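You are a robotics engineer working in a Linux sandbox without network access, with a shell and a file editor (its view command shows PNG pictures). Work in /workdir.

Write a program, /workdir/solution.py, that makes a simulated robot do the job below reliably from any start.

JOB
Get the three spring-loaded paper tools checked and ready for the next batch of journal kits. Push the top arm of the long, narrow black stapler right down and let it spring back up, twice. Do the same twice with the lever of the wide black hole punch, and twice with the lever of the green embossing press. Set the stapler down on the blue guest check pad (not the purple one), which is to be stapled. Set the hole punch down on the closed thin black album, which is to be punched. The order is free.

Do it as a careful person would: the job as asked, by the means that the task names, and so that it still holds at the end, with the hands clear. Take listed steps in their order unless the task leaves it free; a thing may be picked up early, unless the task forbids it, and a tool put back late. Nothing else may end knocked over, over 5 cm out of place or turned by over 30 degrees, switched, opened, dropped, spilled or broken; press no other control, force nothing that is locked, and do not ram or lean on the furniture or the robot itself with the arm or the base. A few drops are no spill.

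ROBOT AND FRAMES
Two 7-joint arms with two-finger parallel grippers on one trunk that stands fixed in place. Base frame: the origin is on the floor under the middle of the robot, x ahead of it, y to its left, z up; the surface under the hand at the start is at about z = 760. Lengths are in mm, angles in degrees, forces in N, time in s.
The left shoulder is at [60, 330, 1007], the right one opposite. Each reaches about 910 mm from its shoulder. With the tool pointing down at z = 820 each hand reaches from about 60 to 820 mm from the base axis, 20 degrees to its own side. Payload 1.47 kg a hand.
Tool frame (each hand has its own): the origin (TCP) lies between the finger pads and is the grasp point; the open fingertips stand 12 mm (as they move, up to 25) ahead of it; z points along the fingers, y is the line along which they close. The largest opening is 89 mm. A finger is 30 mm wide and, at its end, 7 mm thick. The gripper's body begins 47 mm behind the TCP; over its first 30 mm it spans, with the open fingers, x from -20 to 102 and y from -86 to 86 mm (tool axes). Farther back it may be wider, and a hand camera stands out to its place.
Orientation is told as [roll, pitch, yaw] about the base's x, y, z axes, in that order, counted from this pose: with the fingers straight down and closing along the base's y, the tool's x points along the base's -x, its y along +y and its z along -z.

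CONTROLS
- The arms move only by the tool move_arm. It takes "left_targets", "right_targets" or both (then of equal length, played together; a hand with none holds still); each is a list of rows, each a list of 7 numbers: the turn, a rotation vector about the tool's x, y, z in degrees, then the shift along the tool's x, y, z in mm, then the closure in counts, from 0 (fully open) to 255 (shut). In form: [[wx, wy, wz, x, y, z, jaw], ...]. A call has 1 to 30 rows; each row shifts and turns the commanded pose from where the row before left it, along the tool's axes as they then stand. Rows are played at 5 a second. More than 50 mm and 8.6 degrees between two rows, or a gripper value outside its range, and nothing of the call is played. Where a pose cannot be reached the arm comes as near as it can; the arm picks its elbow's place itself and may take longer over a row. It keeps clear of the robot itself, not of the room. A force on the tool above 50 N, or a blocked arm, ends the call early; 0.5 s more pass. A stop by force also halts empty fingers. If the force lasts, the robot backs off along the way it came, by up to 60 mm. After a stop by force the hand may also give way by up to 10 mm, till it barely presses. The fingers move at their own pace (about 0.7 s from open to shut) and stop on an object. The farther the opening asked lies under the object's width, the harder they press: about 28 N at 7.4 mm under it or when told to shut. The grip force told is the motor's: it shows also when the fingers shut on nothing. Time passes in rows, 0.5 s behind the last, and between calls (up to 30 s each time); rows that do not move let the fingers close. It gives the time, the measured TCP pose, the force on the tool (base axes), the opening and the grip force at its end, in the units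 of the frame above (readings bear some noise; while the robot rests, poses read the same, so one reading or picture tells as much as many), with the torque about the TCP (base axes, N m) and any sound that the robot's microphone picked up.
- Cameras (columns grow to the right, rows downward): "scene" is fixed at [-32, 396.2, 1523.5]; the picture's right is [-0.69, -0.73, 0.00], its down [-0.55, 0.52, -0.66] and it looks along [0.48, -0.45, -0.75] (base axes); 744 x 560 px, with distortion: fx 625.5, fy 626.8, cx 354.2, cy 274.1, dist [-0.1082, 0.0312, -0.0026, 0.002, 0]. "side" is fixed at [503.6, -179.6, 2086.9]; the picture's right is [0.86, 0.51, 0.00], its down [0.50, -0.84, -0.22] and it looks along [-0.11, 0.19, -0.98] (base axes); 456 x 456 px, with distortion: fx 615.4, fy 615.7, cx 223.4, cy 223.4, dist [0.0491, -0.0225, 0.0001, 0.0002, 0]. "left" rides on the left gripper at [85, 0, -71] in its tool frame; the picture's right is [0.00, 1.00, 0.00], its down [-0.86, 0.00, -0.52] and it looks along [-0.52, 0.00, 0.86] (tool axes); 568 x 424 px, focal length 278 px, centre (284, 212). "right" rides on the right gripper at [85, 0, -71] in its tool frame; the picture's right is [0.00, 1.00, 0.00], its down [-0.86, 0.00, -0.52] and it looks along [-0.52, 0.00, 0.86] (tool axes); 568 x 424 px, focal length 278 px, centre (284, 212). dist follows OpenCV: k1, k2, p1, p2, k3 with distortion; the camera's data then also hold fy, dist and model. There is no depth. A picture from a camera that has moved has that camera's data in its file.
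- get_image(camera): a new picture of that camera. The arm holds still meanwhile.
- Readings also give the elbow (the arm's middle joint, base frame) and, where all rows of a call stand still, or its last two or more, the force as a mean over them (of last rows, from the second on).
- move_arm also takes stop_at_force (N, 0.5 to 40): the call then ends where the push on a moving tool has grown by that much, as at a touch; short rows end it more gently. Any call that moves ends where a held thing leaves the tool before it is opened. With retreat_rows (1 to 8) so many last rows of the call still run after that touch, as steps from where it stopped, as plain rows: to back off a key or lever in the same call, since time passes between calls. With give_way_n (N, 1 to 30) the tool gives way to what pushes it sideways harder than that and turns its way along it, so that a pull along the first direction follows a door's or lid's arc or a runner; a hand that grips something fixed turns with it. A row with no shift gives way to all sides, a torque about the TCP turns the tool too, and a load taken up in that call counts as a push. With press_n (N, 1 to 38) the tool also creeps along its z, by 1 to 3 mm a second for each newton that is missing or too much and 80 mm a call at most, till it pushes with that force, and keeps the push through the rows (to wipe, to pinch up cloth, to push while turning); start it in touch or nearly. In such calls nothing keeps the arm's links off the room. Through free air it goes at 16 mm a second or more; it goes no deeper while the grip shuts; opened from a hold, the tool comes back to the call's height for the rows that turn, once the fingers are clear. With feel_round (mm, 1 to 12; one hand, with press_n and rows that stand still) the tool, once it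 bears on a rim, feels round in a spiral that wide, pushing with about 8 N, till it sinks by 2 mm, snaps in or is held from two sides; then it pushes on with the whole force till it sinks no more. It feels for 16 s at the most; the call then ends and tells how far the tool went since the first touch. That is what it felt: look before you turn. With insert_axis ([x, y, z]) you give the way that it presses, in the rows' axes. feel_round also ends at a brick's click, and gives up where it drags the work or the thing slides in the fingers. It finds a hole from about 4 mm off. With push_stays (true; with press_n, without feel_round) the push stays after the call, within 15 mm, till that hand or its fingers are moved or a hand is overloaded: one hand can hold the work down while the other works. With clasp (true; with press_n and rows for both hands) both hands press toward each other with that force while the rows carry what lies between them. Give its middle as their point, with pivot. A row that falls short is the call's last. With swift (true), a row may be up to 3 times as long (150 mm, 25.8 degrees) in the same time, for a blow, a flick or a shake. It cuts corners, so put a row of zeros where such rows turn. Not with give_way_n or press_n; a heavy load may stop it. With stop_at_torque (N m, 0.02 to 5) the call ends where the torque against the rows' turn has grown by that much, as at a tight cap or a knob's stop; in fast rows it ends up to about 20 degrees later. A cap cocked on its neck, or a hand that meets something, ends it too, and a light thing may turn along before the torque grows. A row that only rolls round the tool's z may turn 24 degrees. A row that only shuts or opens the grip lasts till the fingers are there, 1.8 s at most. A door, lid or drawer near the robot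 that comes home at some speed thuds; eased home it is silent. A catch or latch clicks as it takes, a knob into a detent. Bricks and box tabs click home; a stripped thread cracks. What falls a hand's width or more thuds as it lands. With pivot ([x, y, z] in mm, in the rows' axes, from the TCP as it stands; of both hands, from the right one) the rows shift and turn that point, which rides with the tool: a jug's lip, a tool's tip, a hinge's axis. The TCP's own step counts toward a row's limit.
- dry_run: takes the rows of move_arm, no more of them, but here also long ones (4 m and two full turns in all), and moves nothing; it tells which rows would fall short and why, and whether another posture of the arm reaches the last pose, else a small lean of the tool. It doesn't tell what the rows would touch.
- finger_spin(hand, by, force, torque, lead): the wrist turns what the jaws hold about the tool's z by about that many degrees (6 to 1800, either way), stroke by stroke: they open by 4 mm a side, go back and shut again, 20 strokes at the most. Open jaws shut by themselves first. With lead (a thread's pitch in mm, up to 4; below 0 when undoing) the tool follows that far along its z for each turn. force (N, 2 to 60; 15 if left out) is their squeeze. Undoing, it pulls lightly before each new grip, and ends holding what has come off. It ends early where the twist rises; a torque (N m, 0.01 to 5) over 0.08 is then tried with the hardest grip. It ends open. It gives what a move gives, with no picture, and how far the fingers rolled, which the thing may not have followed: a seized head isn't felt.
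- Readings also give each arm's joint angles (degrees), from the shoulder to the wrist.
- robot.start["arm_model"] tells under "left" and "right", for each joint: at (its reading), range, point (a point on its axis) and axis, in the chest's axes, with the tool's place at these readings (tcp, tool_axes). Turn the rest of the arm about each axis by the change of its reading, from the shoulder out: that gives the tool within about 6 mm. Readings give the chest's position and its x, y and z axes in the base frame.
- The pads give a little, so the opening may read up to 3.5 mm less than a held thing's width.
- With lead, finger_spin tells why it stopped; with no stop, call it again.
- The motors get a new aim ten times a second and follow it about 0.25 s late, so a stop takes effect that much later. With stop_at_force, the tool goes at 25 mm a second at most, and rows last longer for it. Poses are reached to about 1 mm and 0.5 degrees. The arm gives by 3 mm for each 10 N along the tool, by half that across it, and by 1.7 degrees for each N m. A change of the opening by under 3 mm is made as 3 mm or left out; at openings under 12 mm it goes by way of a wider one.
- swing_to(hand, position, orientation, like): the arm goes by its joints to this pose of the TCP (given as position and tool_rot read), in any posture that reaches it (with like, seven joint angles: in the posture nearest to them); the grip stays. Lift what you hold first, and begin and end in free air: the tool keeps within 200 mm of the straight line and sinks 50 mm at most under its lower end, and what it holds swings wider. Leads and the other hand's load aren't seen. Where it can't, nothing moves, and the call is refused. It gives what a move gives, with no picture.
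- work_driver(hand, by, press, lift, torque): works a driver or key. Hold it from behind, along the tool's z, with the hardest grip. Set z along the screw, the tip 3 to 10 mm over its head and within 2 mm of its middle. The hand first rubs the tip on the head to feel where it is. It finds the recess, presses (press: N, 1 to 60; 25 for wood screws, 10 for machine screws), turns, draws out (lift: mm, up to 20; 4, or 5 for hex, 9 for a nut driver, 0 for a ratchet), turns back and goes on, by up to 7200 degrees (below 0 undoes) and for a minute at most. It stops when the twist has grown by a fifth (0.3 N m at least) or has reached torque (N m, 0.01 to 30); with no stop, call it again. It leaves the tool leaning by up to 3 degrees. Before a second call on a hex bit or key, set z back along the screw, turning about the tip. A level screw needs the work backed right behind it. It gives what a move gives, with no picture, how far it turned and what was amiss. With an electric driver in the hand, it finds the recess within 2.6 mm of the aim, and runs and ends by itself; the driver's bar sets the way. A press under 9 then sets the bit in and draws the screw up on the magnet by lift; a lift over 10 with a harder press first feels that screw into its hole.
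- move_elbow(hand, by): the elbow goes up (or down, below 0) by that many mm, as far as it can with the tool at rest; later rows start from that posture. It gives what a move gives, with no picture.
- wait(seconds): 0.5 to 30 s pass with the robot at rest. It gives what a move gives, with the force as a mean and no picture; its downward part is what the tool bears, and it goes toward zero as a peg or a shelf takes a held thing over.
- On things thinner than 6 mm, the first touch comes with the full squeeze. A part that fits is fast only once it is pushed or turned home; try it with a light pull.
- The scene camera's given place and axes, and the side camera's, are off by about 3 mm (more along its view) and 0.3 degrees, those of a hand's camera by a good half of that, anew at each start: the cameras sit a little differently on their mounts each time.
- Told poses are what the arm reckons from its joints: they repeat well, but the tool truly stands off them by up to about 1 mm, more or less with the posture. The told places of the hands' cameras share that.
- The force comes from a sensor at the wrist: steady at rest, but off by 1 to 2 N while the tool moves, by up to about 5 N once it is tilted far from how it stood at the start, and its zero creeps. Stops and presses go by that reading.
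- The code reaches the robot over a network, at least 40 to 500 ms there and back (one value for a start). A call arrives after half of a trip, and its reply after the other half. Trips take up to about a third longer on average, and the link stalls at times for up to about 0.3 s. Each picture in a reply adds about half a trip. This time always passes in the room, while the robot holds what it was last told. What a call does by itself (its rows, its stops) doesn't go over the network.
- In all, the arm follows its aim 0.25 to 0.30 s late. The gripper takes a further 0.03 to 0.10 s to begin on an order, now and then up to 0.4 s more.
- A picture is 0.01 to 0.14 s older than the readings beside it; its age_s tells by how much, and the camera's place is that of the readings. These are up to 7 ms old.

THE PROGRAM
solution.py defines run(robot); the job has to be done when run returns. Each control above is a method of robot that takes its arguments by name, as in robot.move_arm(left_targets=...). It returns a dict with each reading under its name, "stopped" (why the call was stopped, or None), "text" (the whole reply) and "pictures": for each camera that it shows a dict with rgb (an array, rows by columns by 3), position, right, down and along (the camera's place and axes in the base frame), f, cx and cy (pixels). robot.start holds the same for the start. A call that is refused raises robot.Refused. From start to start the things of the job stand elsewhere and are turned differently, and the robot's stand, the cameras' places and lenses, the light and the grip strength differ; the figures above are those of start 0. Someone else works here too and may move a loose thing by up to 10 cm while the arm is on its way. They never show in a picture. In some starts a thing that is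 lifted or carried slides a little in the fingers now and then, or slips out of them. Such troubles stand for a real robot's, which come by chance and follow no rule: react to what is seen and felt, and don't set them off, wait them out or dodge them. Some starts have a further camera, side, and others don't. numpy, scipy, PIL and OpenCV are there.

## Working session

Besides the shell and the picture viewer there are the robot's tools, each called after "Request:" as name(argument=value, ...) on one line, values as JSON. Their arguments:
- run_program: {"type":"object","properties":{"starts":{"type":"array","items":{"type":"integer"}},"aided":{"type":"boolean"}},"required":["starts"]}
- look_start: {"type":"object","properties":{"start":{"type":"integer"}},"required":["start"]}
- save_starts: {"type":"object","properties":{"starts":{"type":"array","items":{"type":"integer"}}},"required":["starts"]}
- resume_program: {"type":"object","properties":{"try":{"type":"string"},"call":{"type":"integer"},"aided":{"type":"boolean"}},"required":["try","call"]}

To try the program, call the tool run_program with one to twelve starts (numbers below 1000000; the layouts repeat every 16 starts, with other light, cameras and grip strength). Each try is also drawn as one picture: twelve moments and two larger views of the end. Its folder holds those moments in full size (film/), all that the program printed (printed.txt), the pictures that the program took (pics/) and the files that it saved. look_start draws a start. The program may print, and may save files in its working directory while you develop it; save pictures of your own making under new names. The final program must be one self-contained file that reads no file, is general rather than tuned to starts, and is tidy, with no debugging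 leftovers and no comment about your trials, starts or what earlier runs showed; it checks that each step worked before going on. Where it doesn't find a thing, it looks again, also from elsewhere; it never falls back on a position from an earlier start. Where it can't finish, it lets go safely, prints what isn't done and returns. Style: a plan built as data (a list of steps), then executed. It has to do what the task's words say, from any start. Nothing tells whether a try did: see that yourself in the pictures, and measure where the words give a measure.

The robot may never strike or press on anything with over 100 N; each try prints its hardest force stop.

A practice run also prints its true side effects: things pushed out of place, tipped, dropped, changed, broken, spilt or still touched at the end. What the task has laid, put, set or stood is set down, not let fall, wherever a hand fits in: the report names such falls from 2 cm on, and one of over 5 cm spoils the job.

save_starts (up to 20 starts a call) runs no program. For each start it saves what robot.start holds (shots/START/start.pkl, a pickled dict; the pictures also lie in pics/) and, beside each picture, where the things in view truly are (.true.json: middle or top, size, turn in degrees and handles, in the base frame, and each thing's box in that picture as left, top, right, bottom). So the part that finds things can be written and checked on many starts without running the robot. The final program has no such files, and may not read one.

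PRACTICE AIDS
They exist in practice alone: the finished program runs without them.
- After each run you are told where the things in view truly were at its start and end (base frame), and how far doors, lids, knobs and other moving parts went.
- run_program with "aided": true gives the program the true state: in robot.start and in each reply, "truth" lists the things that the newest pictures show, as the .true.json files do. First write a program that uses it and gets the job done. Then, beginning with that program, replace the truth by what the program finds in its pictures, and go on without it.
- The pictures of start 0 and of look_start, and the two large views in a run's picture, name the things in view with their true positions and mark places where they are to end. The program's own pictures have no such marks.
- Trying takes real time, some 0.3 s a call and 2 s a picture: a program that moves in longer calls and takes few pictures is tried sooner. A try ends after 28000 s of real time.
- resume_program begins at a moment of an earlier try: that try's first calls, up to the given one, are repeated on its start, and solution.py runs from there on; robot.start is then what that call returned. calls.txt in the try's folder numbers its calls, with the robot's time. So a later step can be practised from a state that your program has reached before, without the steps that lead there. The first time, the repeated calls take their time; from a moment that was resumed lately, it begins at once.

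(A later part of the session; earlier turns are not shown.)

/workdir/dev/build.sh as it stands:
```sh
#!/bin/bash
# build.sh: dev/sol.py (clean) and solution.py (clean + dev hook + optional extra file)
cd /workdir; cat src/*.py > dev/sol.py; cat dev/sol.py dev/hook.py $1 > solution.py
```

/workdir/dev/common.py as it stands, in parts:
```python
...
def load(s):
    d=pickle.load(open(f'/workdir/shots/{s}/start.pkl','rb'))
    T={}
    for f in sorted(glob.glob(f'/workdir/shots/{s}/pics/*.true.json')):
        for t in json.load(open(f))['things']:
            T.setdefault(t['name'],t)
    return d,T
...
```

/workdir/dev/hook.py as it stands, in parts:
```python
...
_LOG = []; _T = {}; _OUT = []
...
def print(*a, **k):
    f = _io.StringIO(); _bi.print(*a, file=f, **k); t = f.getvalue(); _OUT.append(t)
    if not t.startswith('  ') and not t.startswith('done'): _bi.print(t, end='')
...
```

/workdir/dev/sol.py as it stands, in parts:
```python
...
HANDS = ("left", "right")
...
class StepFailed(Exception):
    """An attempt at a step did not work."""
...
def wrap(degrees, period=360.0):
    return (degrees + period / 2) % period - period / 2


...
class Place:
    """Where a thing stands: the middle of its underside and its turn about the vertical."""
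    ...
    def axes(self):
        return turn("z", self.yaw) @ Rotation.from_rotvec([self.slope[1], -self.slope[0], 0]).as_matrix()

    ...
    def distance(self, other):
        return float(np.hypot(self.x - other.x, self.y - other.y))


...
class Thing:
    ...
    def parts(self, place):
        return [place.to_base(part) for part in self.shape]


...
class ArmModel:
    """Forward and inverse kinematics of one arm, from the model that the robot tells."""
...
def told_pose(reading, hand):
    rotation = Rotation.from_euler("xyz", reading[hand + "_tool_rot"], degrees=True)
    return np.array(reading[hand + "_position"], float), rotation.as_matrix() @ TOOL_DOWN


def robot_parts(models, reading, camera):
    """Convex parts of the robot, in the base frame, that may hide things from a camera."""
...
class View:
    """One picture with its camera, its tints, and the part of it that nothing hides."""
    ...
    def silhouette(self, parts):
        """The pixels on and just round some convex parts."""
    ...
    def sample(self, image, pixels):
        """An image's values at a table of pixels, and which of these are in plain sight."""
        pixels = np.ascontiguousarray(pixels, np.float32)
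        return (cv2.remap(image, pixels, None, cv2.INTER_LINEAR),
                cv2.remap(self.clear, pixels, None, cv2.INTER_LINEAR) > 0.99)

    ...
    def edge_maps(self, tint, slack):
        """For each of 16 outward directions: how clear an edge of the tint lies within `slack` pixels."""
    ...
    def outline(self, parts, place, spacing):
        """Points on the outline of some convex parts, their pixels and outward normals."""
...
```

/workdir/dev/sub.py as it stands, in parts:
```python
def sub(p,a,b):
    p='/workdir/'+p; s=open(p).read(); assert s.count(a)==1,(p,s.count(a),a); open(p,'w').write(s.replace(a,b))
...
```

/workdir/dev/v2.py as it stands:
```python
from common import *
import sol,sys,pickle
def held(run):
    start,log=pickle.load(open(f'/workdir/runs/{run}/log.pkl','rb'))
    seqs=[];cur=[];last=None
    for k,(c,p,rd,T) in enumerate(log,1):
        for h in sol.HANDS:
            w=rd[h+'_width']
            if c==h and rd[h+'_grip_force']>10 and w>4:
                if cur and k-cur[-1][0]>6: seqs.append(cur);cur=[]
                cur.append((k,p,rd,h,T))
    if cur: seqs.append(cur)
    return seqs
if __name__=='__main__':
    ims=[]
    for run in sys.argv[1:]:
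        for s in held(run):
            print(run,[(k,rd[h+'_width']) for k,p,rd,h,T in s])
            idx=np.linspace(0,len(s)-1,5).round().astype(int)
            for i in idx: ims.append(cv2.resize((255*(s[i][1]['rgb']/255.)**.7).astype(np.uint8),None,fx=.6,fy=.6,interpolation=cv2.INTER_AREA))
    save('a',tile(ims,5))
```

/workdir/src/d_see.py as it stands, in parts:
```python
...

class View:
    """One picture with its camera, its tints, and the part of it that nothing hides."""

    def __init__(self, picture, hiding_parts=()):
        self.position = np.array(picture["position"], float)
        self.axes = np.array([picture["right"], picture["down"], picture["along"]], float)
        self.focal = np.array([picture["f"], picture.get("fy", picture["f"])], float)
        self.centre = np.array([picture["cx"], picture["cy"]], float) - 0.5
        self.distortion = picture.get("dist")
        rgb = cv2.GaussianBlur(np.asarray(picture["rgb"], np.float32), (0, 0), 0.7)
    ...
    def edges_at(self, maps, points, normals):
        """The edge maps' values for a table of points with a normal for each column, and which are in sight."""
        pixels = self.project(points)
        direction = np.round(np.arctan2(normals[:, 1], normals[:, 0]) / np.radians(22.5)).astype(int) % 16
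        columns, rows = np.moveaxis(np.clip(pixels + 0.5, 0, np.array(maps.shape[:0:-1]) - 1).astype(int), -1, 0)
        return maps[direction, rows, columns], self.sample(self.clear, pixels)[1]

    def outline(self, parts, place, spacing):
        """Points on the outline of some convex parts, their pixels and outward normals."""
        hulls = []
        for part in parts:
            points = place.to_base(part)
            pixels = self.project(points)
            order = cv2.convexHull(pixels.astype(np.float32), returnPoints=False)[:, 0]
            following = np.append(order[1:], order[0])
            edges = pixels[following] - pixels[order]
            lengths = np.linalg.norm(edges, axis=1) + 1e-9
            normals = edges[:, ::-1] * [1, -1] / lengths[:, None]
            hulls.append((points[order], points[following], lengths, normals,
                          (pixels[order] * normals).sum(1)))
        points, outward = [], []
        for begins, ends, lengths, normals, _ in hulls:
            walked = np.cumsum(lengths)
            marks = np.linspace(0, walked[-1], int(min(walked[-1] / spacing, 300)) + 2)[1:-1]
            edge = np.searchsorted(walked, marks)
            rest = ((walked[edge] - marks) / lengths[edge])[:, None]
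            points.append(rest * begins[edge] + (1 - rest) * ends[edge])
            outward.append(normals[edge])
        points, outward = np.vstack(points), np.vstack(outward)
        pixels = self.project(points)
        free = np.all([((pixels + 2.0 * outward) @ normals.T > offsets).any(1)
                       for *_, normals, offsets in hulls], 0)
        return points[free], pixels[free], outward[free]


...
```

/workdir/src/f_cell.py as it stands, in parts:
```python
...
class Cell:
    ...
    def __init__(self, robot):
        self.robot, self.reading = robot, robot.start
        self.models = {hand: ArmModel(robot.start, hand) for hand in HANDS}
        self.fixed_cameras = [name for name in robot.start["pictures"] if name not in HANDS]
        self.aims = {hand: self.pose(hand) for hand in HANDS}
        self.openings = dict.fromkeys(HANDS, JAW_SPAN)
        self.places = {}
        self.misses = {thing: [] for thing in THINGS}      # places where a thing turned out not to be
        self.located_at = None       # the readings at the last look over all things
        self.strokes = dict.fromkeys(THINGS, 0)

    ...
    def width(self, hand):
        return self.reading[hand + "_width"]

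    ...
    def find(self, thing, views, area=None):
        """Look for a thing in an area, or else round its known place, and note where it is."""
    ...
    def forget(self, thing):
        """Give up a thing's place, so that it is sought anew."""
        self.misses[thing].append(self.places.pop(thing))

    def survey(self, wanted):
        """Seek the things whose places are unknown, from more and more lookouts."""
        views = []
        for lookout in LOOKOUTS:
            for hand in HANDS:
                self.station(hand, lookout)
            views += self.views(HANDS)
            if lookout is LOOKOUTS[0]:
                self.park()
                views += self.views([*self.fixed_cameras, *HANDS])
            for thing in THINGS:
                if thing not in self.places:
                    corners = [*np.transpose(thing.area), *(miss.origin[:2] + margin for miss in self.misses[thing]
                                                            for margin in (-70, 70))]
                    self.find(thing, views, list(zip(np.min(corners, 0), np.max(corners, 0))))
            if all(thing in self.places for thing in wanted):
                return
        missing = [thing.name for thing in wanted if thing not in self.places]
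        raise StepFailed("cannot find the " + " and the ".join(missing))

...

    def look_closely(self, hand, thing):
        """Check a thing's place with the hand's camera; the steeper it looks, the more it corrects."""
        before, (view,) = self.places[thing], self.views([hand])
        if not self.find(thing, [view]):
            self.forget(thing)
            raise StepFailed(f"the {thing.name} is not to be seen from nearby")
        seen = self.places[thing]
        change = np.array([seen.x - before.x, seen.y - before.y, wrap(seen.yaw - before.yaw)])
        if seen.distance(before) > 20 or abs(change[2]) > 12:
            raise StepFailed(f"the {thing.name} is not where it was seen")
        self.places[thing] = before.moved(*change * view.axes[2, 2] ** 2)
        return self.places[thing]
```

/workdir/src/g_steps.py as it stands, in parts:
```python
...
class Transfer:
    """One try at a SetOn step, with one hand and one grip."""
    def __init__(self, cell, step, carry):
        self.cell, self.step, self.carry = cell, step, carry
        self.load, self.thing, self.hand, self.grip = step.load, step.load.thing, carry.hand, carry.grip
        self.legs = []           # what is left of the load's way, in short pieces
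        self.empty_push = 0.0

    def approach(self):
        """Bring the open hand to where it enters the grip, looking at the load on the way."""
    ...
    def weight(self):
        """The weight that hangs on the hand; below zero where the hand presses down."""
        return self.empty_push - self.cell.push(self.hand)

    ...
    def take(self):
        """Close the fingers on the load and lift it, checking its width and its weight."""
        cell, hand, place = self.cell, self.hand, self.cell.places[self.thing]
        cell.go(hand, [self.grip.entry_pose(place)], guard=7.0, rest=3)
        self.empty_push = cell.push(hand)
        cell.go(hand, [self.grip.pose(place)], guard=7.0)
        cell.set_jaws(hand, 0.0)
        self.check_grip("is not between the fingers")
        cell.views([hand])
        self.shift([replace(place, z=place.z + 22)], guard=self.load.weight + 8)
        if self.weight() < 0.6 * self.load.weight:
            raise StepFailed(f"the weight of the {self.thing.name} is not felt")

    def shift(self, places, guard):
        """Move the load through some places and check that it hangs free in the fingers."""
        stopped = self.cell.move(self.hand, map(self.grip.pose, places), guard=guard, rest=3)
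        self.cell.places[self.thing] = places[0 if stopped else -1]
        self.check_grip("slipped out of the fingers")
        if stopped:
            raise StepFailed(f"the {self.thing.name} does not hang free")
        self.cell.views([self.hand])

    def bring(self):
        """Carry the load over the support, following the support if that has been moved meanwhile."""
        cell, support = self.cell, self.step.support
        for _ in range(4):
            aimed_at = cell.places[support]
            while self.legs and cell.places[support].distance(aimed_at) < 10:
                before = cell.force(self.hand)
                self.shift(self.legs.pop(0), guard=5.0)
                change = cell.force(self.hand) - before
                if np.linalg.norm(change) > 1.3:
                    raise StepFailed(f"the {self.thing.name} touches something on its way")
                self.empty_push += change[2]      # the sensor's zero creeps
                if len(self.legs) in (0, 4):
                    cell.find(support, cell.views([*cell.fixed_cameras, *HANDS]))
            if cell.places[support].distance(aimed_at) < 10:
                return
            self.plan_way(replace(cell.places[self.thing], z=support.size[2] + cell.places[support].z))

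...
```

View /workdir/view/a.png

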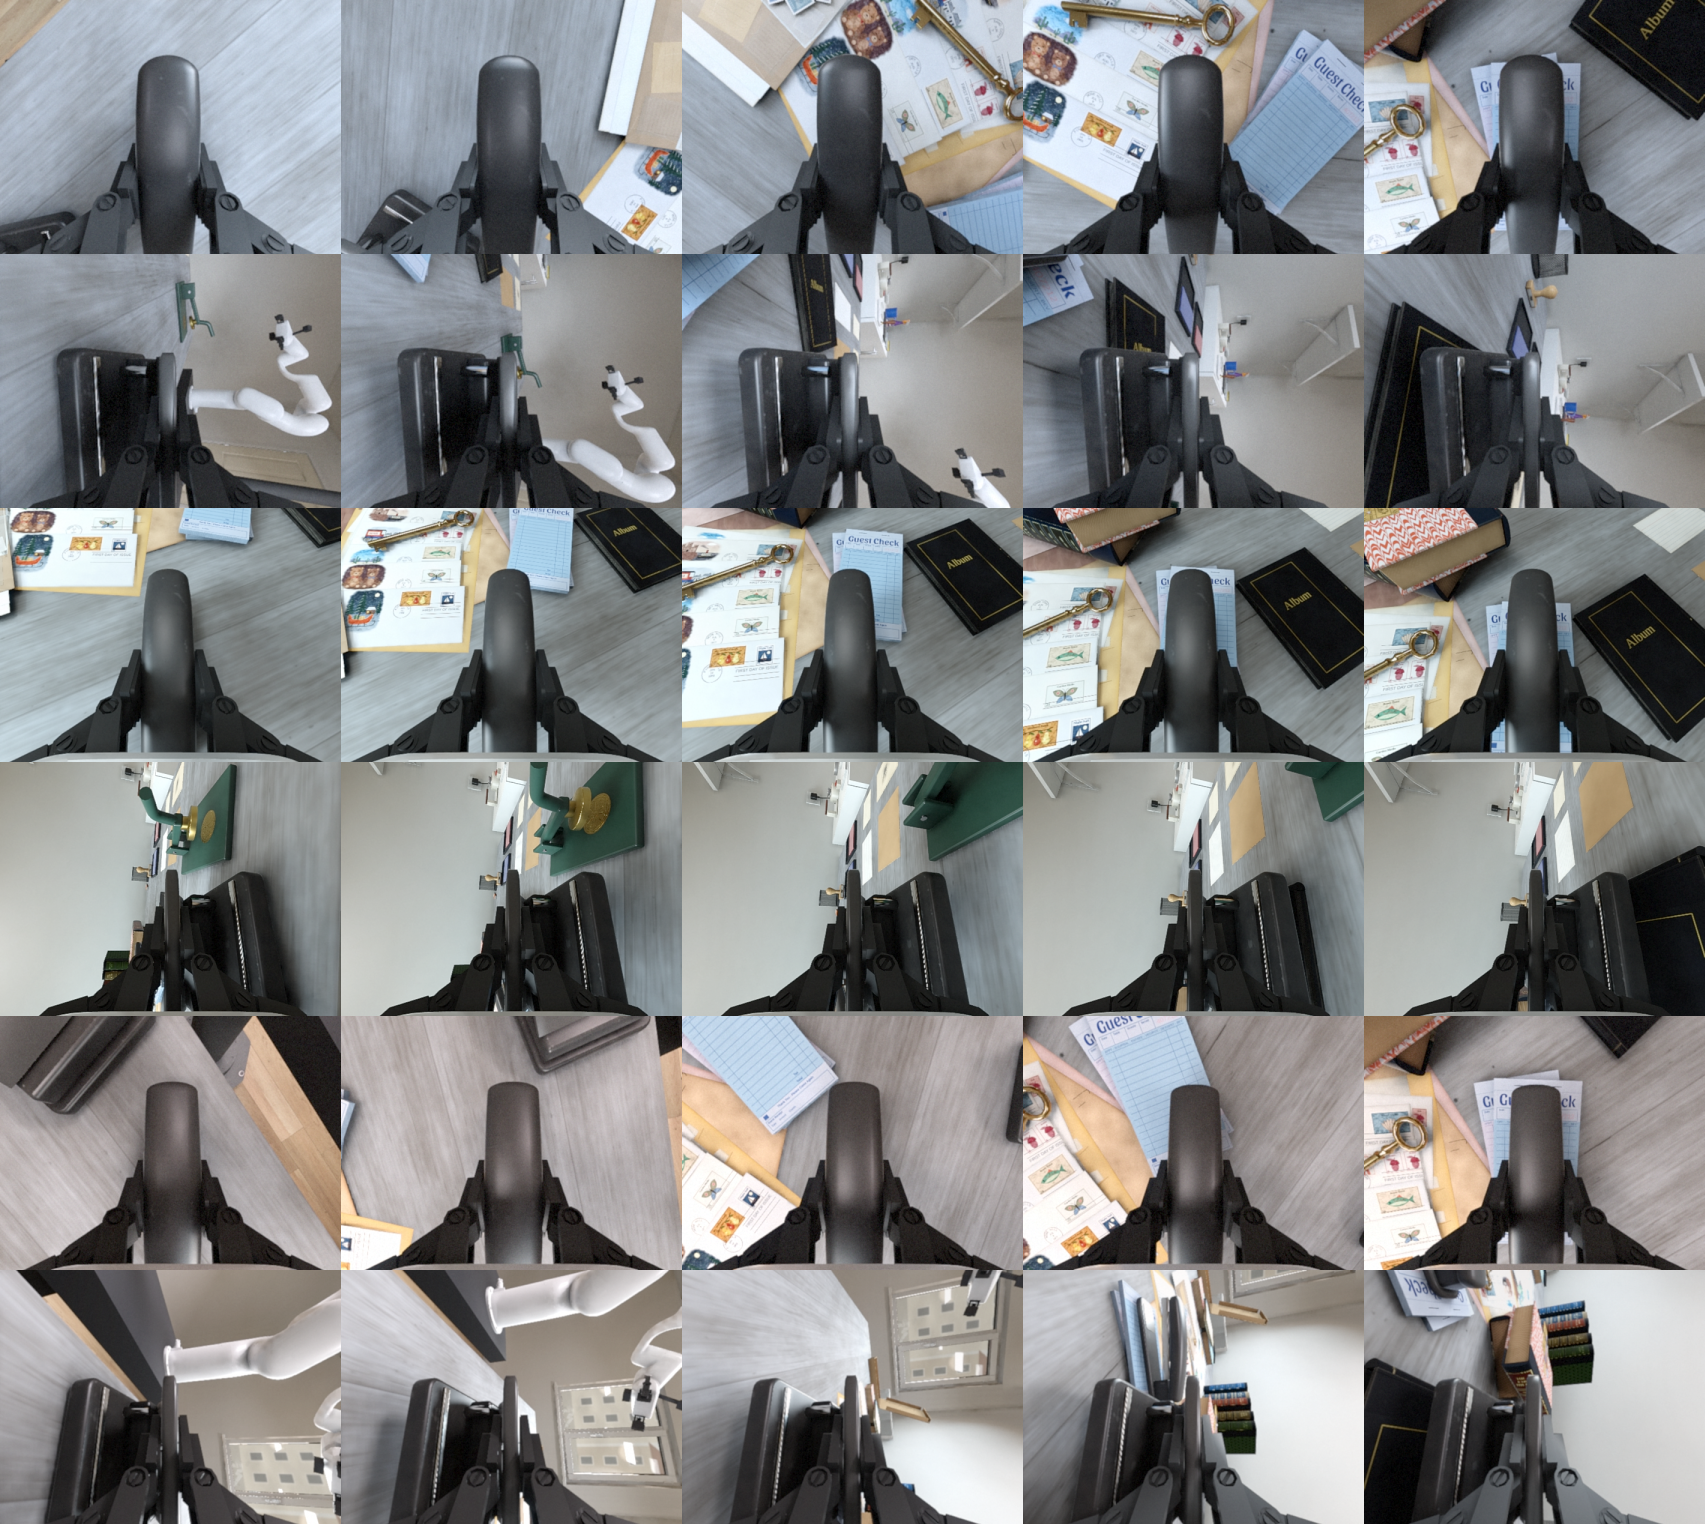

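```bash
cd /workdir/dev && cat > t_slide.py <<'E'
from common import *
import sol,sys,pickle,warnings
from v2 import held
warnings.simplefilter('ignore')
def offsets(view,pixels,normals,R=16):
    across=np.arange(-R,R+1)[:,None]*normals[:,None]
    dark,clear=view.sample(view.tints['dark'],pixels[:,None]+across)
    fall=dark[:,:-3]-dark[:,3:]
    return np.where((fall.max(1)>0.6)&clear[:,R-6:R+7].all(1),fall.argmax(1),np.nan)
for run in sys.argv[1:]:
    start,log=pickle.load(open(f'/workdir/runs/{run}/log.pkl','rb'))
    models={h:sol.ArmModel(start,h) for h in sol.HANDS}
    for s in held(run):
        k,p,rd,h,T=s[0]
        th=sol.STAPLER if 25<rd[h+'_width']<40 else sol.PUNCH
        t=T[th.name]; pl=sol.Place(t['centre'][0],t['centre'][1],t['foot_top_z'][0],t['yaw'])
        out=[]
        for j,(k,p,rd,h,T) in enumerate(s):
            v=sol.View(p,sol.robot_parts(models,rd,h))
            if j==0: _,px,nn=v.outline(th.shape,pl,4); ref=offsets(v,px,nn); z0=rd[h+'_position'][2]-t['foot_top_z'][0]
            d=np.abs(offsets(v,px,nn)-ref); t=T[th.name]
            out.append(f"{np.nanmedian(d):.0f}/{np.nanmean(d>3):.1f}({np.isfinite(d).sum()};t{t['tilt']} s{rd[h+'_position'][2]-t['foot_top_z'][0]-z0:.0f})")
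        print(run,th.name[:2],' '.join(out))
E
OMP_NUM_THREADS=1 python t_slide.py 015_start45 015_start46 015_start49 015_start50 015_start53
```

```text
015_start45 st 0/0.0(79;t0 s0) 0/0.0(79;t0 s1) 0/0.0(79;t0 s0) 0/0.0(79;t0 s-0) 0/0.0(79;t0 s-0) 0/0.0(79;t0 s-0) 0/0.0(79;t0 s-0) 0/0.0(79;t0 s-0) 0/0.0(79;t0 s0) 0/0.0(79;t0 s1) 0/0.0(79;t0 s0) 0/0.0(79;t0 s0) 0/0.0(79;t0 s0)
015_start45 ho 0/0.0(183;t1 s0) 8/0.5(160;t6 s12) 8/0.6(165;t6 s11) 8/0.6(166;t6 s11) 8/0.6(168;t6 s11) 7/0.6(160;t6 s12) 8/0.5(139;t6 s12) 7/0.5(141;t6 s12) 9/0.6(146;t6 s11) 8/0.6(164;t6 s11) 7/0.6(165;t6 s11) 8/0.6(160;t6 s12) 8/0.6(161;t6 s12)
015_start46 st 0/0.0(86;t1 s0) 0/0.0(86;t1 s-0) 0/0.0(86;t1 s-0) 0/0.0(86;t1 s0) 0/0.0(86;t1 s-0) 0/0.0(86;t1 s1) 0/0.0(86;t1 s0) 1/0.0(86;t4 s7) 1/0.0(86;t4 s6) 1/0.0(86;t4 s7) 1/0.1(85;t4 s7) 1/0.0(86;t4 s6) 1/0.0(86;t4 s6) 1/0.0(86;t5 s7) 1/0.0(86;t5 s7) 1/0.0(86;t5 s7) 1/0.0(86;t5 s8) 1/0.0(86;t4 s7) 1/0.0(86;t4 s7) 1/0.0(86;t4 s7)
015_start46 ho 0/0.0(120;t1 s0) 0/0.0(118;t1 s1) 0/0.0(118;t1 s0) 0/0.0(116;t1 s1) 0/0.0(112;t1 s1) 0/0.1(119;t1 s1) 0/0.0(119;t1 s1) 0/0.0(115;t1 s0) 0/0.0(115;t1 s0) 0/0.0(111;t1 s0) 0/0.0(104;t1 s1) 0/0.0(103;t1 s1) 0/0.0(92;t1 s1) 1/0.1(72;t1 s1) 1/0.1(62;t1 s0) 1/0.1(57;t1 s1) 1/0.1(59;t1 s1)
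015_start49 st 0/0.0(80;t2 s0) 0/0.0(80;t2 s-0) 0/0.0(80;t2 s1) 0/0.0(80;t2 s1) 0/0.0(80;t2 s0) 0/0.0(80;t2 s0) 0/0.0(80;t2 s0) 0/0.0(80;t2 s-0) 0/0.0(80;t2 s1) 0/0.0(80;t2 s0) 0/0.0(80;t2 s0) 0/0.0(80;t2 s0)
015_start49 ho 0/0.0(87;t1 s0) 0/0.1(87;t1 s-0) 0/0.1(87;t1 s0) 0/0.1(87;t1 s0) 0/0.1(87;t1 s0) 0/0.1(87;t1 s-0) 0/0.1(87;t1 s0) 0/0.1(87;t1 s-1) 0/0.1(87;t1 s-0) 0/0.0(79;t1 s-0) 0/0.1(78;t1 s0) 0/0.0(76;t1 s-0) 0/0.0(76;t1 s-0)
015_start50 st 0/0.0(80;t1 s0) 0/0.0(80;t1 s1) 0/0.0(80;t1 s1) 0/0.0(80;t1 s1) 0/0.0(80;t1 s0) 0/0.0(80;t1 s1) 0/0.0(79;t1 s0) 0/0.0(80;t1 s0) 2/0.1(80;t1 s5) 2/0.1(80;t1 s5) 2/0.1(80;t1 s5) 2/0.1(79;t1 s5) 2/0.1(79;t1 s5) 2/0.1(79;t1 s5) 2/0.1(79;t1 s5)
015_start50 ho 0/0.0(122;t1 s0) 0/0.1(102;t1 s0) 1/0.2(120;t1 s-0) 1/0.2(118;t1 s-0) 4/0.2(122;t1 s0) 4/0.2(122;t1 s-0) 5/0.2(118;t1 s0) 5/0.2(112;t1 s1) 5/0.2(110;t1 s0) 3/0.2(121;t1 s0) 4/0.2(118;t1 s0) 5/0.2(118;t1 s0) 5/0.3(120;t1 s0) 4/0.2(111;t1 s0) 4/0.2(103;t1 s1) 2/0.1(89;t1 s1) 4/0.1(63;t1 s1) 4/0.1(62;t1 s-0)
015_start53 ho 0/0.0(116;t1 s0) 0/0.1(95;t1 s-0) 0/0.1(110;t1 s0) 0/0.1(110;t1 s0) 0/0.1(110;t1 s0) 0/0.1(102;t1 s0) 0/0.1(95;t1 s0) 0/0.1(97;t1 s0) 0/0.1(92;t1 s0) 1/0.1(96;t1 s0) 1/0.1(80;t1 s0) 0/0.1(62;t1 s-0) 0/0.1(62;t1 s-0)
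015_start53 st 0/0.0(81;t0 s0) 6/0.4(81;t0 s14) 6/0.4(81;t0 s14) 6/0.4(81;t0 s14) 6/0.4(81;t0 s14) 6/0.4(81;t0 s15) 6/0.4(81;t0 s14) 6/0.4(81;t0 s14) 6/0.4(81;t0 s14) 6/0.3(81;t0 s15) 7/0.3(81;t0 s15) 7/0.4(81;t0 s14) 7/0.4(81;t0 s14) 5/0.3(81;t0 s15) 5/0.3(81;t0 s15) 5/0.3(81;t0 s14) 4/0.3(81;t0 s15) 4/0.3(81;t0 s15)
```

```bash
cd /workdir/dev && cat > t_slide.py <<'E'
from common import *
import sol,sys,pickle,warnings
from v2 import held
warnings.simplefilter('ignore')
def falls(view,pixels,normals,reach):
    across=np.arange(-reach-1,reach+2)[:,None]*normals[:,None]
    dark,clear=view.sample(view.tints['dark'],pixels[:,None]+across)
    return (dark[:,:-2]-dark[:,2:])*clear[:,:-2]*clear[:,2:]
def moved(v,px,nn,play):
    f=falls(v,px,nn,30); near=f[:,30-play:31+play].max(1); far=f.max(1)
    return np.mean((near<0.5*far)[far>0.5])
for run in sys.argv[1:]:
    start,log=pickle.load(open(f'/workdir/runs/{run}/log.pkl','rb'))
    models={h:sol.ArmModel(start,h) for h in sol.HANDS}
    for s in held(run):
        k,p,rd,h,T=s[0]
        th=sol.STAPLER if 25<rd[h+'_width']<40 else sol.PUNCH
        t=T[th.name]; pl=sol.Place(t['centre'][0],t['centre'][1],t['foot_top_z'][0],t['yaw'])
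        out=[]
        if run=='015_start50' and th is sol.PUNCH:
            l2=pickle.load(open(f'/workdir/runs/014_start50/log.pkl','rb'))[1]; c,p2,rd2,T2=l2[40]; print(c); s.append((0,p2,rd2,c,T2))
        for j,(k,p,rd,h,T) in enumerate(s):
            v=sol.View(p,sol.robot_parts(models,rd,h)); t=T[th.name]
            tcp,tool=sol.told_pose(rd,h); rel=tool.T@(np.array(t['centre'])-tcp)
            if j==0:
                _,px,nn=v.outline(th.shape,pl,4); f=falls(v,px,nn,10); ok=f.max(1)>.5
                px=(px+nn*(f.argmax(1)-10)[:,None])[ok]; nn=nn[ok]; z0=rd[h+'_position'][2]-t['foot_top_z'][0]; rel0=rel
            out.append('/'.join(f"{10*moved(v,px,nn,pl_):.0f}" for pl_ in ((2,3) if th is sol.STAPLER else (5,8,12)))+f"(t{t['tilt']}s{rd[h+'_position'][2]-t['foot_top_z'][0]-z0:.0f}d{np.linalg.norm(rel-rel0):.0f})")
        print(run,th.name[:2],len(px),' '.join(out))
E
OMP_NUM_THREADS=1 python t_slide.py 015_start45 015_start46 015_start49 015_start50 015_start53
```

```text
015_start45 st 80 0/0(t0s0d0) 0/0(t0s1d1) 0/0(t0s0d1) 0/0(t0s-0d1) 0/0(t0s-0d0) 0/0(t0s-0d0) 0/0(t0s-0d0) 0/0(t0s-0d0) 0/0(t0s0d0) 0/0(t0s1d1) 0/0(t0s0d1) 0/0(t0s0d0) 0/0(t0s0d0)
015_start45 ho 181 0/0/0(t1s0d0) 5/4/1(t6s12d6) 5/4/1(t6s11d6) 5/4/1(t6s11d6) 5/3/1(t6s11d6) 5/3/1(t6s12d6) 5/4/2(t6s12d6) 5/4/2(t6s12d6) 6/4/2(t6s11d7) 5/4/1(t6s11d6) 6/5/3(t6s11d6) 6/5/2(t6s12d6) 6/5/2(t6s12d6)
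015_start46 st 86 0/0(t1s0d0) 0/0(t1s-0d1) 0/0(t1s-0d1) 0/0(t1s0d1) 0/0(t1s-0d0) 0/0(t1s1d1) 0/0(t1s0d1) 1/0(t4s7d2) 0/0(t4s6d3) 1/0(t4s7d3) 1/1(t4s7d2) 1/0(t4s6d3) 1/0(t4s6d3) 0/0(t5s7d3) 0/0(t5s7d3) 0/0(t5s7d3) 0/0(t5s8d3) 0/0(t4s7d3) 0/0(t4s7d3) 0/0(t4s7d3)
015_start46 ho 117 1/1/1(t1s0d0) 1/1/1(t1s1d1) 1/1/1(t1s0d2) 0/0/0(t1s1d0) 1/1/1(t1s1d1) 0/0/0(t1s1d1) 0/0/0(t1s1d0) 1/1/1(t1s0d1) 1/1/1(t1s0d1) 1/1/1(t1s0d1) 1/1/1(t1s1d1) 1/1/1(t1s1d1) 1/1/1(t1s1d1) 3/2/1(t1s1d1) 7/6/5(t1s0d1) 6/5/4(t1s1d1) 6/5/4(t1s1d1)
015_start49 st 82 0/0(t2s0d0) 0/0(t2s-0d1) 0/0(t2s1d1) 0/0(t2s1d1) 0/0(t2s0d0) 0/0(t2s0d1) 0/0(t2s0d1) 0/0(t2s-0d1) 0/0(t2s1d1) 0/0(t2s0d1) 0/0(t2s0d1) 0/0(t2s0d1)
015_start49 ho 81 0/0/0(t1s0d0) 0/0/0(t1s-0d0) 0/0/0(t1s0d1) 1/0/0(t1s0d1) 1/0/0(t1s0d1) 1/0/0(t1s-0d1) 0/0/0(t1s0d1) 0/0/0(t1s-1d1) 0/0/0(t1s-0d0) 0/0/0(t1s-0d0) 1/0/0(t1s0d1) 1/0/0(t1s-0d1) 1/0/0(t1s-0d1)
015_start50 st 81 0/0(t1s0d0) 0/0(t1s1d1) 0/0(t1s1d0) 0/0(t1s1d0) 0/0(t1s0d1) 0/0(t1s1d1) 0/0(t1s0d1) 0/0(t1s0d1) 3/2(t1s5d5) 3/2(t1s5d5) 3/2(t1s5d5) 3/2(t1s5d4) 3/2(t1s5d4) 3/2(t1s5d5) 3/2(t1s5d5)
right
015_start50 ho 121 0/0/0(t1s0d0) 1/0/0(t1s0d1) 0/0/0(t1s-0d1) 0/0/0(t1s-0d1) 0/0/0(t1s0d0) 0/0/0(t1s-0d1) 0/0/0(t1s0d1) 1/0/0(t1s1d1) 0/0/0(t1s0d1) 0/0/0(t1s0d0) 1/0/0(t1s0d1) 1/1/1(t1s0d1) 1/1/1(t1s0d1) 0/0/0(t1s0d1) 1/1/0(t1s1d1) 3/2/2(t1s1d1) 2/2/1(t1s1d1) 2/1/1(t1s-0d1) 7/5/4(t17s33d113)
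015_start53 ho 114 0/0/0(t1s0d0) 1/1/1(t1s-0d1) 0/0/0(t1s0d1) 0/0/0(t1s0d1) 0/0/0(t1s0d1) 1/1/1(t1s0d1) 1/0/0(t1s0d1) 1/1/0(t1s0d1) 0/0/0(t1s0d1) 1/0/0(t1s0d1) 1/1/1(t1s0d1) 3/3/3(t1s-0d1) 3/3/3(t1s-0d1)
015_start53 st 81 0/0(t0s0d0) 10/10(t0s14d14) 10/10(t0s14d13) 10/10(t0s14d13) 10/10(t0s14d14) 10/10(t0s15d14) 10/10(t0s14d14) 10/10(t0s14d14) 10/10(t0s14d14) 9/8(t0s15d14) 10/10(t0s15d15) 10/10(t0s14d14) 10/10(t0s14d14) 8/5(t0s15d14) 8/5(t0s15d15) 7/4(t0s14d15) 7/4(t0s15d14) 7/5(t0s15d14)
```

```bash
cd /workdir/dev && cat > t_slide.py <<'E'
from common import *
import sol,sys,pickle,warnings
from v2 import held
warnings.simplefilter('ignore')
def grad(v):
    g=np.dstack(np.gradient(v.tints['dark'])); m=np.linalg.norm(g,axis=2,keepdims=True)
    return (g/np.maximum(m,.25)*(m>.1)*v.clear[...,None]).astype(np.float32)
for run in sys.argv[1:]:
    start,log=pickle.load(open(f'/workdir/runs/{run}/log.pkl','rb'))
    models={h:sol.ArmModel(start,h) for h in sol.HANDS}
    for s in held(run):
        k,p,rd,h,T=s[0]
        th=sol.STAPLER if 25<rd[h+'_width']<40 else sol.PUNCH
        t=T[th.name]; pl=sol.Place(t['centre'][0],t['centre'][1],t['foot_top_z'][0],t['yaw'])
        out=[]
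        if run=='015_start50' and th is sol.PUNCH:
            l2=pickle.load(open(f'/workdir/runs/014_start50/log.pkl','rb'))[1]; c,p2,rd2,T2=l2[40]; print(c); s.append((0,p2,rd2,c,T2))
        for j,(k,p,rd,h,T) in enumerate(s):
            v=sol.View(p,sol.robot_parts(models,rd,h)); t=T[th.name]
            tcp,tool=sol.told_pose(rd,h); rel=tool.T@(np.array(t['centre'])-tcp)
            if j==0:
                down,right=np.gradient(v.tints['dark']); mag=np.hypot(down,right)*v.silhouette(th.parts(pl))*v.clear
                r,c=np.nonzero(mag>np.sort(mag.ravel())[-800]); d=np.round(np.degrees(np.arctan2(-down[r,c],-right[r,c]))/22.5).astype(int)%16
                z0=rd[h+'_position'][2]-t['foot_top_z'][0]; rel0=rel
            out.append('/'.join(f"{10*v.edge_maps('dark',sl)[d,r,c].mean():.0f}" for sl in (3,6))+f"(s{rd[h+'_position'][2]-t['foot_top_z'][0]-z0:.0f})")
        print(run,th.name[:2],' '.join(out))
E
OMP_NUM_THREADS=1 python t_slide.py 015_start45 015_start46 015_start49 015_start50 015_start53
```

```text
015_start45 st 8/8(s0) 8/8(s1) 8/8(s0) 8/8(s-0) 8/8(s-0) 8/8(s-0) 8/8(s-0) 8/8(s-0) 8/8(s0) 8/8(s1) 8/8(s0) 8/8(s0) 8/8(s0)
015_start45 ho 8/8(s0) 5/7(s12) 6/7(s11) 6/7(s11) 6/7(s11) 5/7(s12) 5/7(s12) 5/7(s12) 5/7(s11) 6/7(s11) 6/8(s11) 5/7(s12) 5/7(s12)
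015_start46 st 8/8(s0) 8/8(s-0) 8/8(s-0) 8/8(s0) 8/8(s-0) 8/8(s1) 8/8(s0) 8/8(s7) 8/8(s6) 8/8(s7) 8/8(s7) 8/8(s6) 8/8(s6) 8/8(s7) 8/8(s7) 8/8(s7) 8/8(s8) 8/8(s7) 8/8(s7) 8/8(s7)
015_start46 ho 8/8(s0) 8/8(s1) 8/8(s0) 8/8(s1) 8/8(s1) 8/8(s1) 8/8(s1) 8/8(s0) 8/8(s0) 8/8(s0) 8/8(s1) 8/8(s1) 8/8(s1) 8/8(s1) 8/8(s0) 8/8(s1) 8/8(s1)
015_start49 st 8/8(s0) 8/8(s-0) 8/8(s1) 8/8(s1) 8/8(s0) 8/8(s0) 8/8(s0) 8/8(s-0) 8/8(s1) 8/8(s0) 8/8(s0) 8/8(s0)
015_start49 ho 8/8(s0) 8/8(s-0) 8/8(s0) 8/8(s0) 8/8(s0) 8/8(s-0) 8/8(s0) 8/8(s-1) 8/8(s-0) 8/8(s-0) 8/8(s0) 8/8(s-0) 8/8(s-0)
015_start50 st 8/8(s0) 8/8(s1) 8/8(s1) 8/8(s1) 8/8(s0) 8/8(s1) 8/8(s0) 8/8(s0) 8/8(s5) 8/8(s5) 8/8(s5) 8/8(s5) 8/8(s5) 8/8(s5) 8/8(s5)
right
015_start50 ho 8/8(s0) 8/8(s0) 8/8(s-0) 8/8(s-0) 8/8(s0) 8/8(s-0) 8/8(s0) 8/8(s1) 8/8(s0) 8/8(s0) 8/8(s0) 8/8(s0) 8/8(s0) 8/8(s0) 8/8(s1) 8/8(s1) 8/8(s1) 8/8(s-0) 2/4(s33)
015_start53 ho 8/8(s0) 8/8(s-0) 8/8(s0) 8/8(s0) 8/8(s0) 8/8(s0) 8/8(s0) 8/8(s0) 8/8(s0) 8/8(s0) 8/8(s0) 8/8(s-0) 8/8(s-0)
015_start53 st 8/8(s0) 3/6(s14) 3/6(s14) 3/6(s14) 3/6(s14) 3/7(s15) 3/7(s14) 3/7(s14) 3/6(s14) 5/7(s15) 3/6(s15) 4/7(s14) 4/7(s14) 6/8(s15) 7/8(s15) 7/8(s14) 7/8(s15) 7/8(s15)
```

```bash
cd /workdir && cp -r src src_bak3 && cd dev && cat sub.py && python - <<'E'
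from sub import *
sub('d_see.py','''    def outline(self, parts, place, spacing):''','''    def landmarks(self, parts, count=800):
        """The clearest edge pixels on some dark convex parts, as indices into the edge maps."""
        down, right = np.gradient(self.tints["dark"])
        strength = np.hypot(down, right) * self.silhouette(parts) * self.clear
        pixels = np.unravel_index(np.argsort(strength, None)[-count:], strength.shape)
        return direction_index(-right[pixels], -down[pixels]), *pixels

    def outline(self, parts, place, spacing):''')
sub('d_see.py','''        direction = np.round(np.arctan2(normals[:, 1], normals[:, 0]) / np.radians(22.5)).astype(int) % 16
''','')
sub('d_see.py','''maps[direction, rows, columns]''','''maps[direction_index(*normals.T), rows, columns]''')
sub('d_see.py','''class View:
''','''def direction_index(right, down):
    """Which of 16 directions in the picture these vectors are nearest to."""
    return np.round(np.degrees(np.arctan2(down, right)) / 22.5).astype(int) % 16


class View:
''')
s=open('../src/f_cell.py').read()
i=s.index('    def look_closely')
s=s[:i]+'''    def look_closely(self, hand, thing):
        """Check a thing's place with the hand's camera; the steeper it looks, the more it corrects.

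        Where that camera leaves a doubt, all of them together decide.
        """
        before, views = self.places[thing], []
        others = [camera for camera in self.cameras if camera != hand]
        for cameras in ([hand], others):
            self.places[thing], views = before, views + self.views(cameras)
            found, seen = self.find(thing, views), self.places[thing]
            change = np.array([seen.x - before.x, seen.y - before.y, wrap(seen.yaw - before.yaw)])
            if found and seen.distance(before) < 20 and abs(change[2]) < 12:
                self.places[thing] = before.moved(*change * views[0].axes[2, 2] ** 2)
                return self.places[thing]
        if not found:
            self.forget(thing)
        raise StepFailed(f"the {thing.name} is not where it was seen")


'''
s=s.replace('''        self.fixed_cameras = [name for name in robot.start["pictures"] if name not in HANDS]
''','''        self.cameras = list(robot.start["pictures"])
''').replace('[*self.fixed_cameras, *HANDS]','self.cameras')
open('../src/f_cell.py','w').write(s)
sub('g_steps.py','[*cell.fixed_cameras, *HANDS]','cell.cameras')
sub('g_steps.py','''        self.empty_push = 0.0
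''','''        self.empty_push = 0.0
        self.hold = None         # the opening and the load's landmarks as it hangs in the fingers
''')
sub('g_steps.py','''        cell.views([hand])
        self.shift([replace(place, z=place.z + 22)], guard=self.load.weight + 8)
        if self.weight() < 0.6 * self.load.weight:
            raise StepFailed(f"the weight of the {self.thing.name} is not felt")
''','''        if not self.grip.droop:
            self.note_hold()
        self.shift([replace(place, z=place.z + 22)], guard=self.load.weight + 8)
        if self.weight() < 0.6 * self.load.weight:
            raise StepFailed(f"the weight of the {self.thing.name} is not felt")
        if self.grip.droop:
            self.note_hold()

    def note_hold(self):
        (view,) = self.cell.views([self.hand])
        self.hold = self.cell.width(self.hand), view.landmarks(self.thing.parts(self.cell.places[self.thing]))

    def has_slid(self):
        """Whether the load now hangs otherwise, by the opening or by its edges in the hand's picture."""
        (width, landmarks), (view,) = self.hold, self.cell.views([self.hand])
        return abs(self.cell.width(self.hand) - width) > 0.9 or view.edge_maps("dark", 3)[landmarks].mean() < 0.6
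''')
sub('g_steps.py','''        self.cell.views([self.hand])

''','''        if self.hold and self.has_slid():
            raise StepFailed(f"the {self.thing.name} slid in the fingers")

''')
E
cat >> hook.py <<'E'
_has_slid = Transfer.has_slid
def has_slid(self):
    r = _has_slid(self)
    c, p, rd, T = _LOG[-1]
    print(f"  hold#{len(_LOG)} {View(p, robot_parts(self.cell.models, self.cell.reading, c)).edge_maps('dark', 3)[self.hold[1]].mean():.2f}")
    return r
Transfer.has_slid = has_slid
E
./build.sh; cd ..; python -c "import solution"; grep -n fixed_cam src/* dev/*.py
```

```text
def sub(p,a,b):
    p='/workdir/'+p; s=open(p).read(); assert s.count(a)==1,(p,s.count(a),a); open(p,'w').write(s.replace(a,b))
def between(p,a,b,new):
    p='/workdir/'+p; s=open(p).read(); i=s.index(a); j=s.index(b,i) if b else len(s); open(p,'w').write(s[:i]+new+s[j:])
src/f_cell.py:23:        self.fixed_cameras = [name for name in robot.start["pictures"] if name not in HANDS]
src/f_cell.py:174:                views += self.views([*self.fixed_cameras, *HANDS])
src/f_cell.py:189:            views = self.views([*self.fixed_cameras, *HANDS])
src/g_steps.py:238:                    cell.find(support, cell.views([*cell.fixed_cameras, *HANDS]))
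dev/sol.py:809:        self.fixed_cameras = [name for name in robot.start["pictures"] if name not in HANDS]
dev/sol.py:960:                views += self.views([*self.fixed_cameras, *HANDS])
dev/sol.py:975:            views = self.views([*self.fixed_cameras, *HANDS])
dev/sol.py:1234:                    cell.find(support, cell.views([*cell.fixed_cameras, *HANDS]))Traceback (most recent call last):
  File "<stdin>", line 2, in <module>
  File "/workdir/dev/sub.py", line 2, in sub
    p='/workdir/'+p; s=open(p).read(); assert s.count(a)==1,(p,s.count(a),a); open(p,'w').write(s.replace(a,b))
                       ~~~~^^^
FileNotFoundError: [Errno 2] No such file or directory: '/workdir/d_see.py'
Traceback (most recent call last):
  File "<string>", line 1, in <module>
    import solution
  File "/workdir/solution.py", line 1363, in <module>
    _has_slid = Transfer.has_slid
                ^^^^^^^^^^^^^^^^^
AttributeError: type object 'Transfer' has no attribute 'has_slid'
```

```bash
cd /workdir/dev && sed -i "s#p='/workdir/'+p;#p='/workdir/'+('' if '/' in p else 'src/')+p;#" sub.py && python - <<'E'
from sub import *
sub('d_see.py','''    def outline(self, parts, place, spacing):''','''    def landmarks(self, parts, count=800):
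        """The clearest edge pixels on some dark convex parts, as indices into the edge maps."""
        down, right = np.gradient(self.tints["dark"])
        strength = np.hypot(down, right) * self.silhouette(parts) * self.clear
        pixels = np.unravel_index(np.argsort(strength, None)[-count:], strength.shape)
        return direction_index(-right[pixels], -down[pixels]), *pixels

    def outline(self, parts, place, spacing):''')
sub('d_see.py','''        direction = np.round(np.arctan2(normals[:, 1], normals[:, 0]) / np.radians(22.5)).astype(int) % 16
''','')
sub('d_see.py','''maps[direction, rows, columns]''','''maps[direction_index(*normals.T), rows, columns]''')
sub('d_see.py','''class View:
''','''def direction_index(right, down):
    """Which of 16 directions in the picture these vectors are nearest to."""
    return np.round(np.degrees(np.arctan2(down, right)) / 22.5).astype(int) % 16


class View:
''')
s=open('../src/f_cell.py').read()
i=s.index('    def look_closely')
s=s[:i]+'''    def look_closely(self, hand, thing):
        """Check a thing's place with the hand's camera; the steeper it looks, the more it corrects.

        Where that camera leaves a doubt, all of them together decide.
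        """
        before, views = self.places[thing], []
        others = [camera for camera in self.cameras if camera != hand]
        for cameras in ([hand], others):
            self.places[thing], views = before, views + self.views(cameras)
            found, seen = self.find(thing, views), self.places[thing]
            change = np.array([seen.x - before.x, seen.y - before.y, wrap(seen.yaw - before.yaw)])
            if found and seen.distance(before) < 20 and abs(change[2]) < 12:
                self.places[thing] = before.moved(*change * views[0].axes[2, 2] ** 2)
                return self.places[thing]
        if not found:
            self.forget(thing)
        raise StepFailed(f"the {thing.name} is not where it was seen")


'''
s=s.replace('''        self.fixed_cameras = [name for name in robot.start["pictures"] if name not in HANDS]
''','''        self.cameras = list(robot.start["pictures"])
''').replace('[*self.fixed_cameras, *HANDS]','self.cameras')
open('../src/f_cell.py','w').write(s)
sub('g_steps.py','[*cell.fixed_cameras, *HANDS]','cell.cameras')
sub('g_steps.py','''        self.empty_push = 0.0
''','''        self.empty_push = 0.0
        self.hold = None         # the opening and the load's landmarks as it hangs in the fingers
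''')
sub('g_steps.py','''        cell.views([hand])
        self.shift([replace(place, z=place.z + 22)], guard=self.load.weight + 8)
        if self.weight() < 0.6 * self.load.weight:
            raise StepFailed(f"the weight of the {self.thing.name} is not felt")
''','''        if not self.grip.droop:
            self.note_hold()
        self.shift([replace(place, z=place.z + 22)], guard=self.load.weight + 8)
        if self.weight() < 0.6 * self.load.weight:
            raise StepFailed(f"the weight of the {self.thing.name} is not felt")
        if self.grip.droop:
            self.note_hold()

    def note_hold(self):
        (view,) = self.cell.views([self.hand])
        self.hold = self.cell.width(self.hand), view.landmarks(self.thing.parts(self.cell.places[self.thing]))

    def has_slid(self):
        """Whether the load now hangs otherwise, by the opening or by its edges in the hand's picture."""
        (width, landmarks), (view,) = self.hold, self.cell.views([self.hand])
        return abs(self.cell.width(self.hand) - width) > 0.9 or view.edge_maps("dark", 3)[landmarks].mean() < 0.6
''')
sub('g_steps.py','''        self.cell.views([self.hand])

''','''        if self.hold and self.has_slid():
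            raise StepFailed(f"the {self.thing.name} slid in the fingers")

''')
E
./build.sh; cd ..; python -c "import solution"; grep -n fixed_cam src/* dev/*.py; python - <<'E'
import pickle
for s in range(0,6):
    try: print(list(pickle.load(open(f'/workdir/shots/{s}/start.pkl','rb'))['pictures']))
    except Exception as e: print(e)
E
```

```text
['scene', 'right', 'left', 'side']
['scene', 'right', 'left', 'side']
['scene', 'right', 'left', 'side']
['scene', 'right', 'left', 'side']
['scene', 'right', 'left', 'side']
['scene', 'right', 'left', 'side']
```

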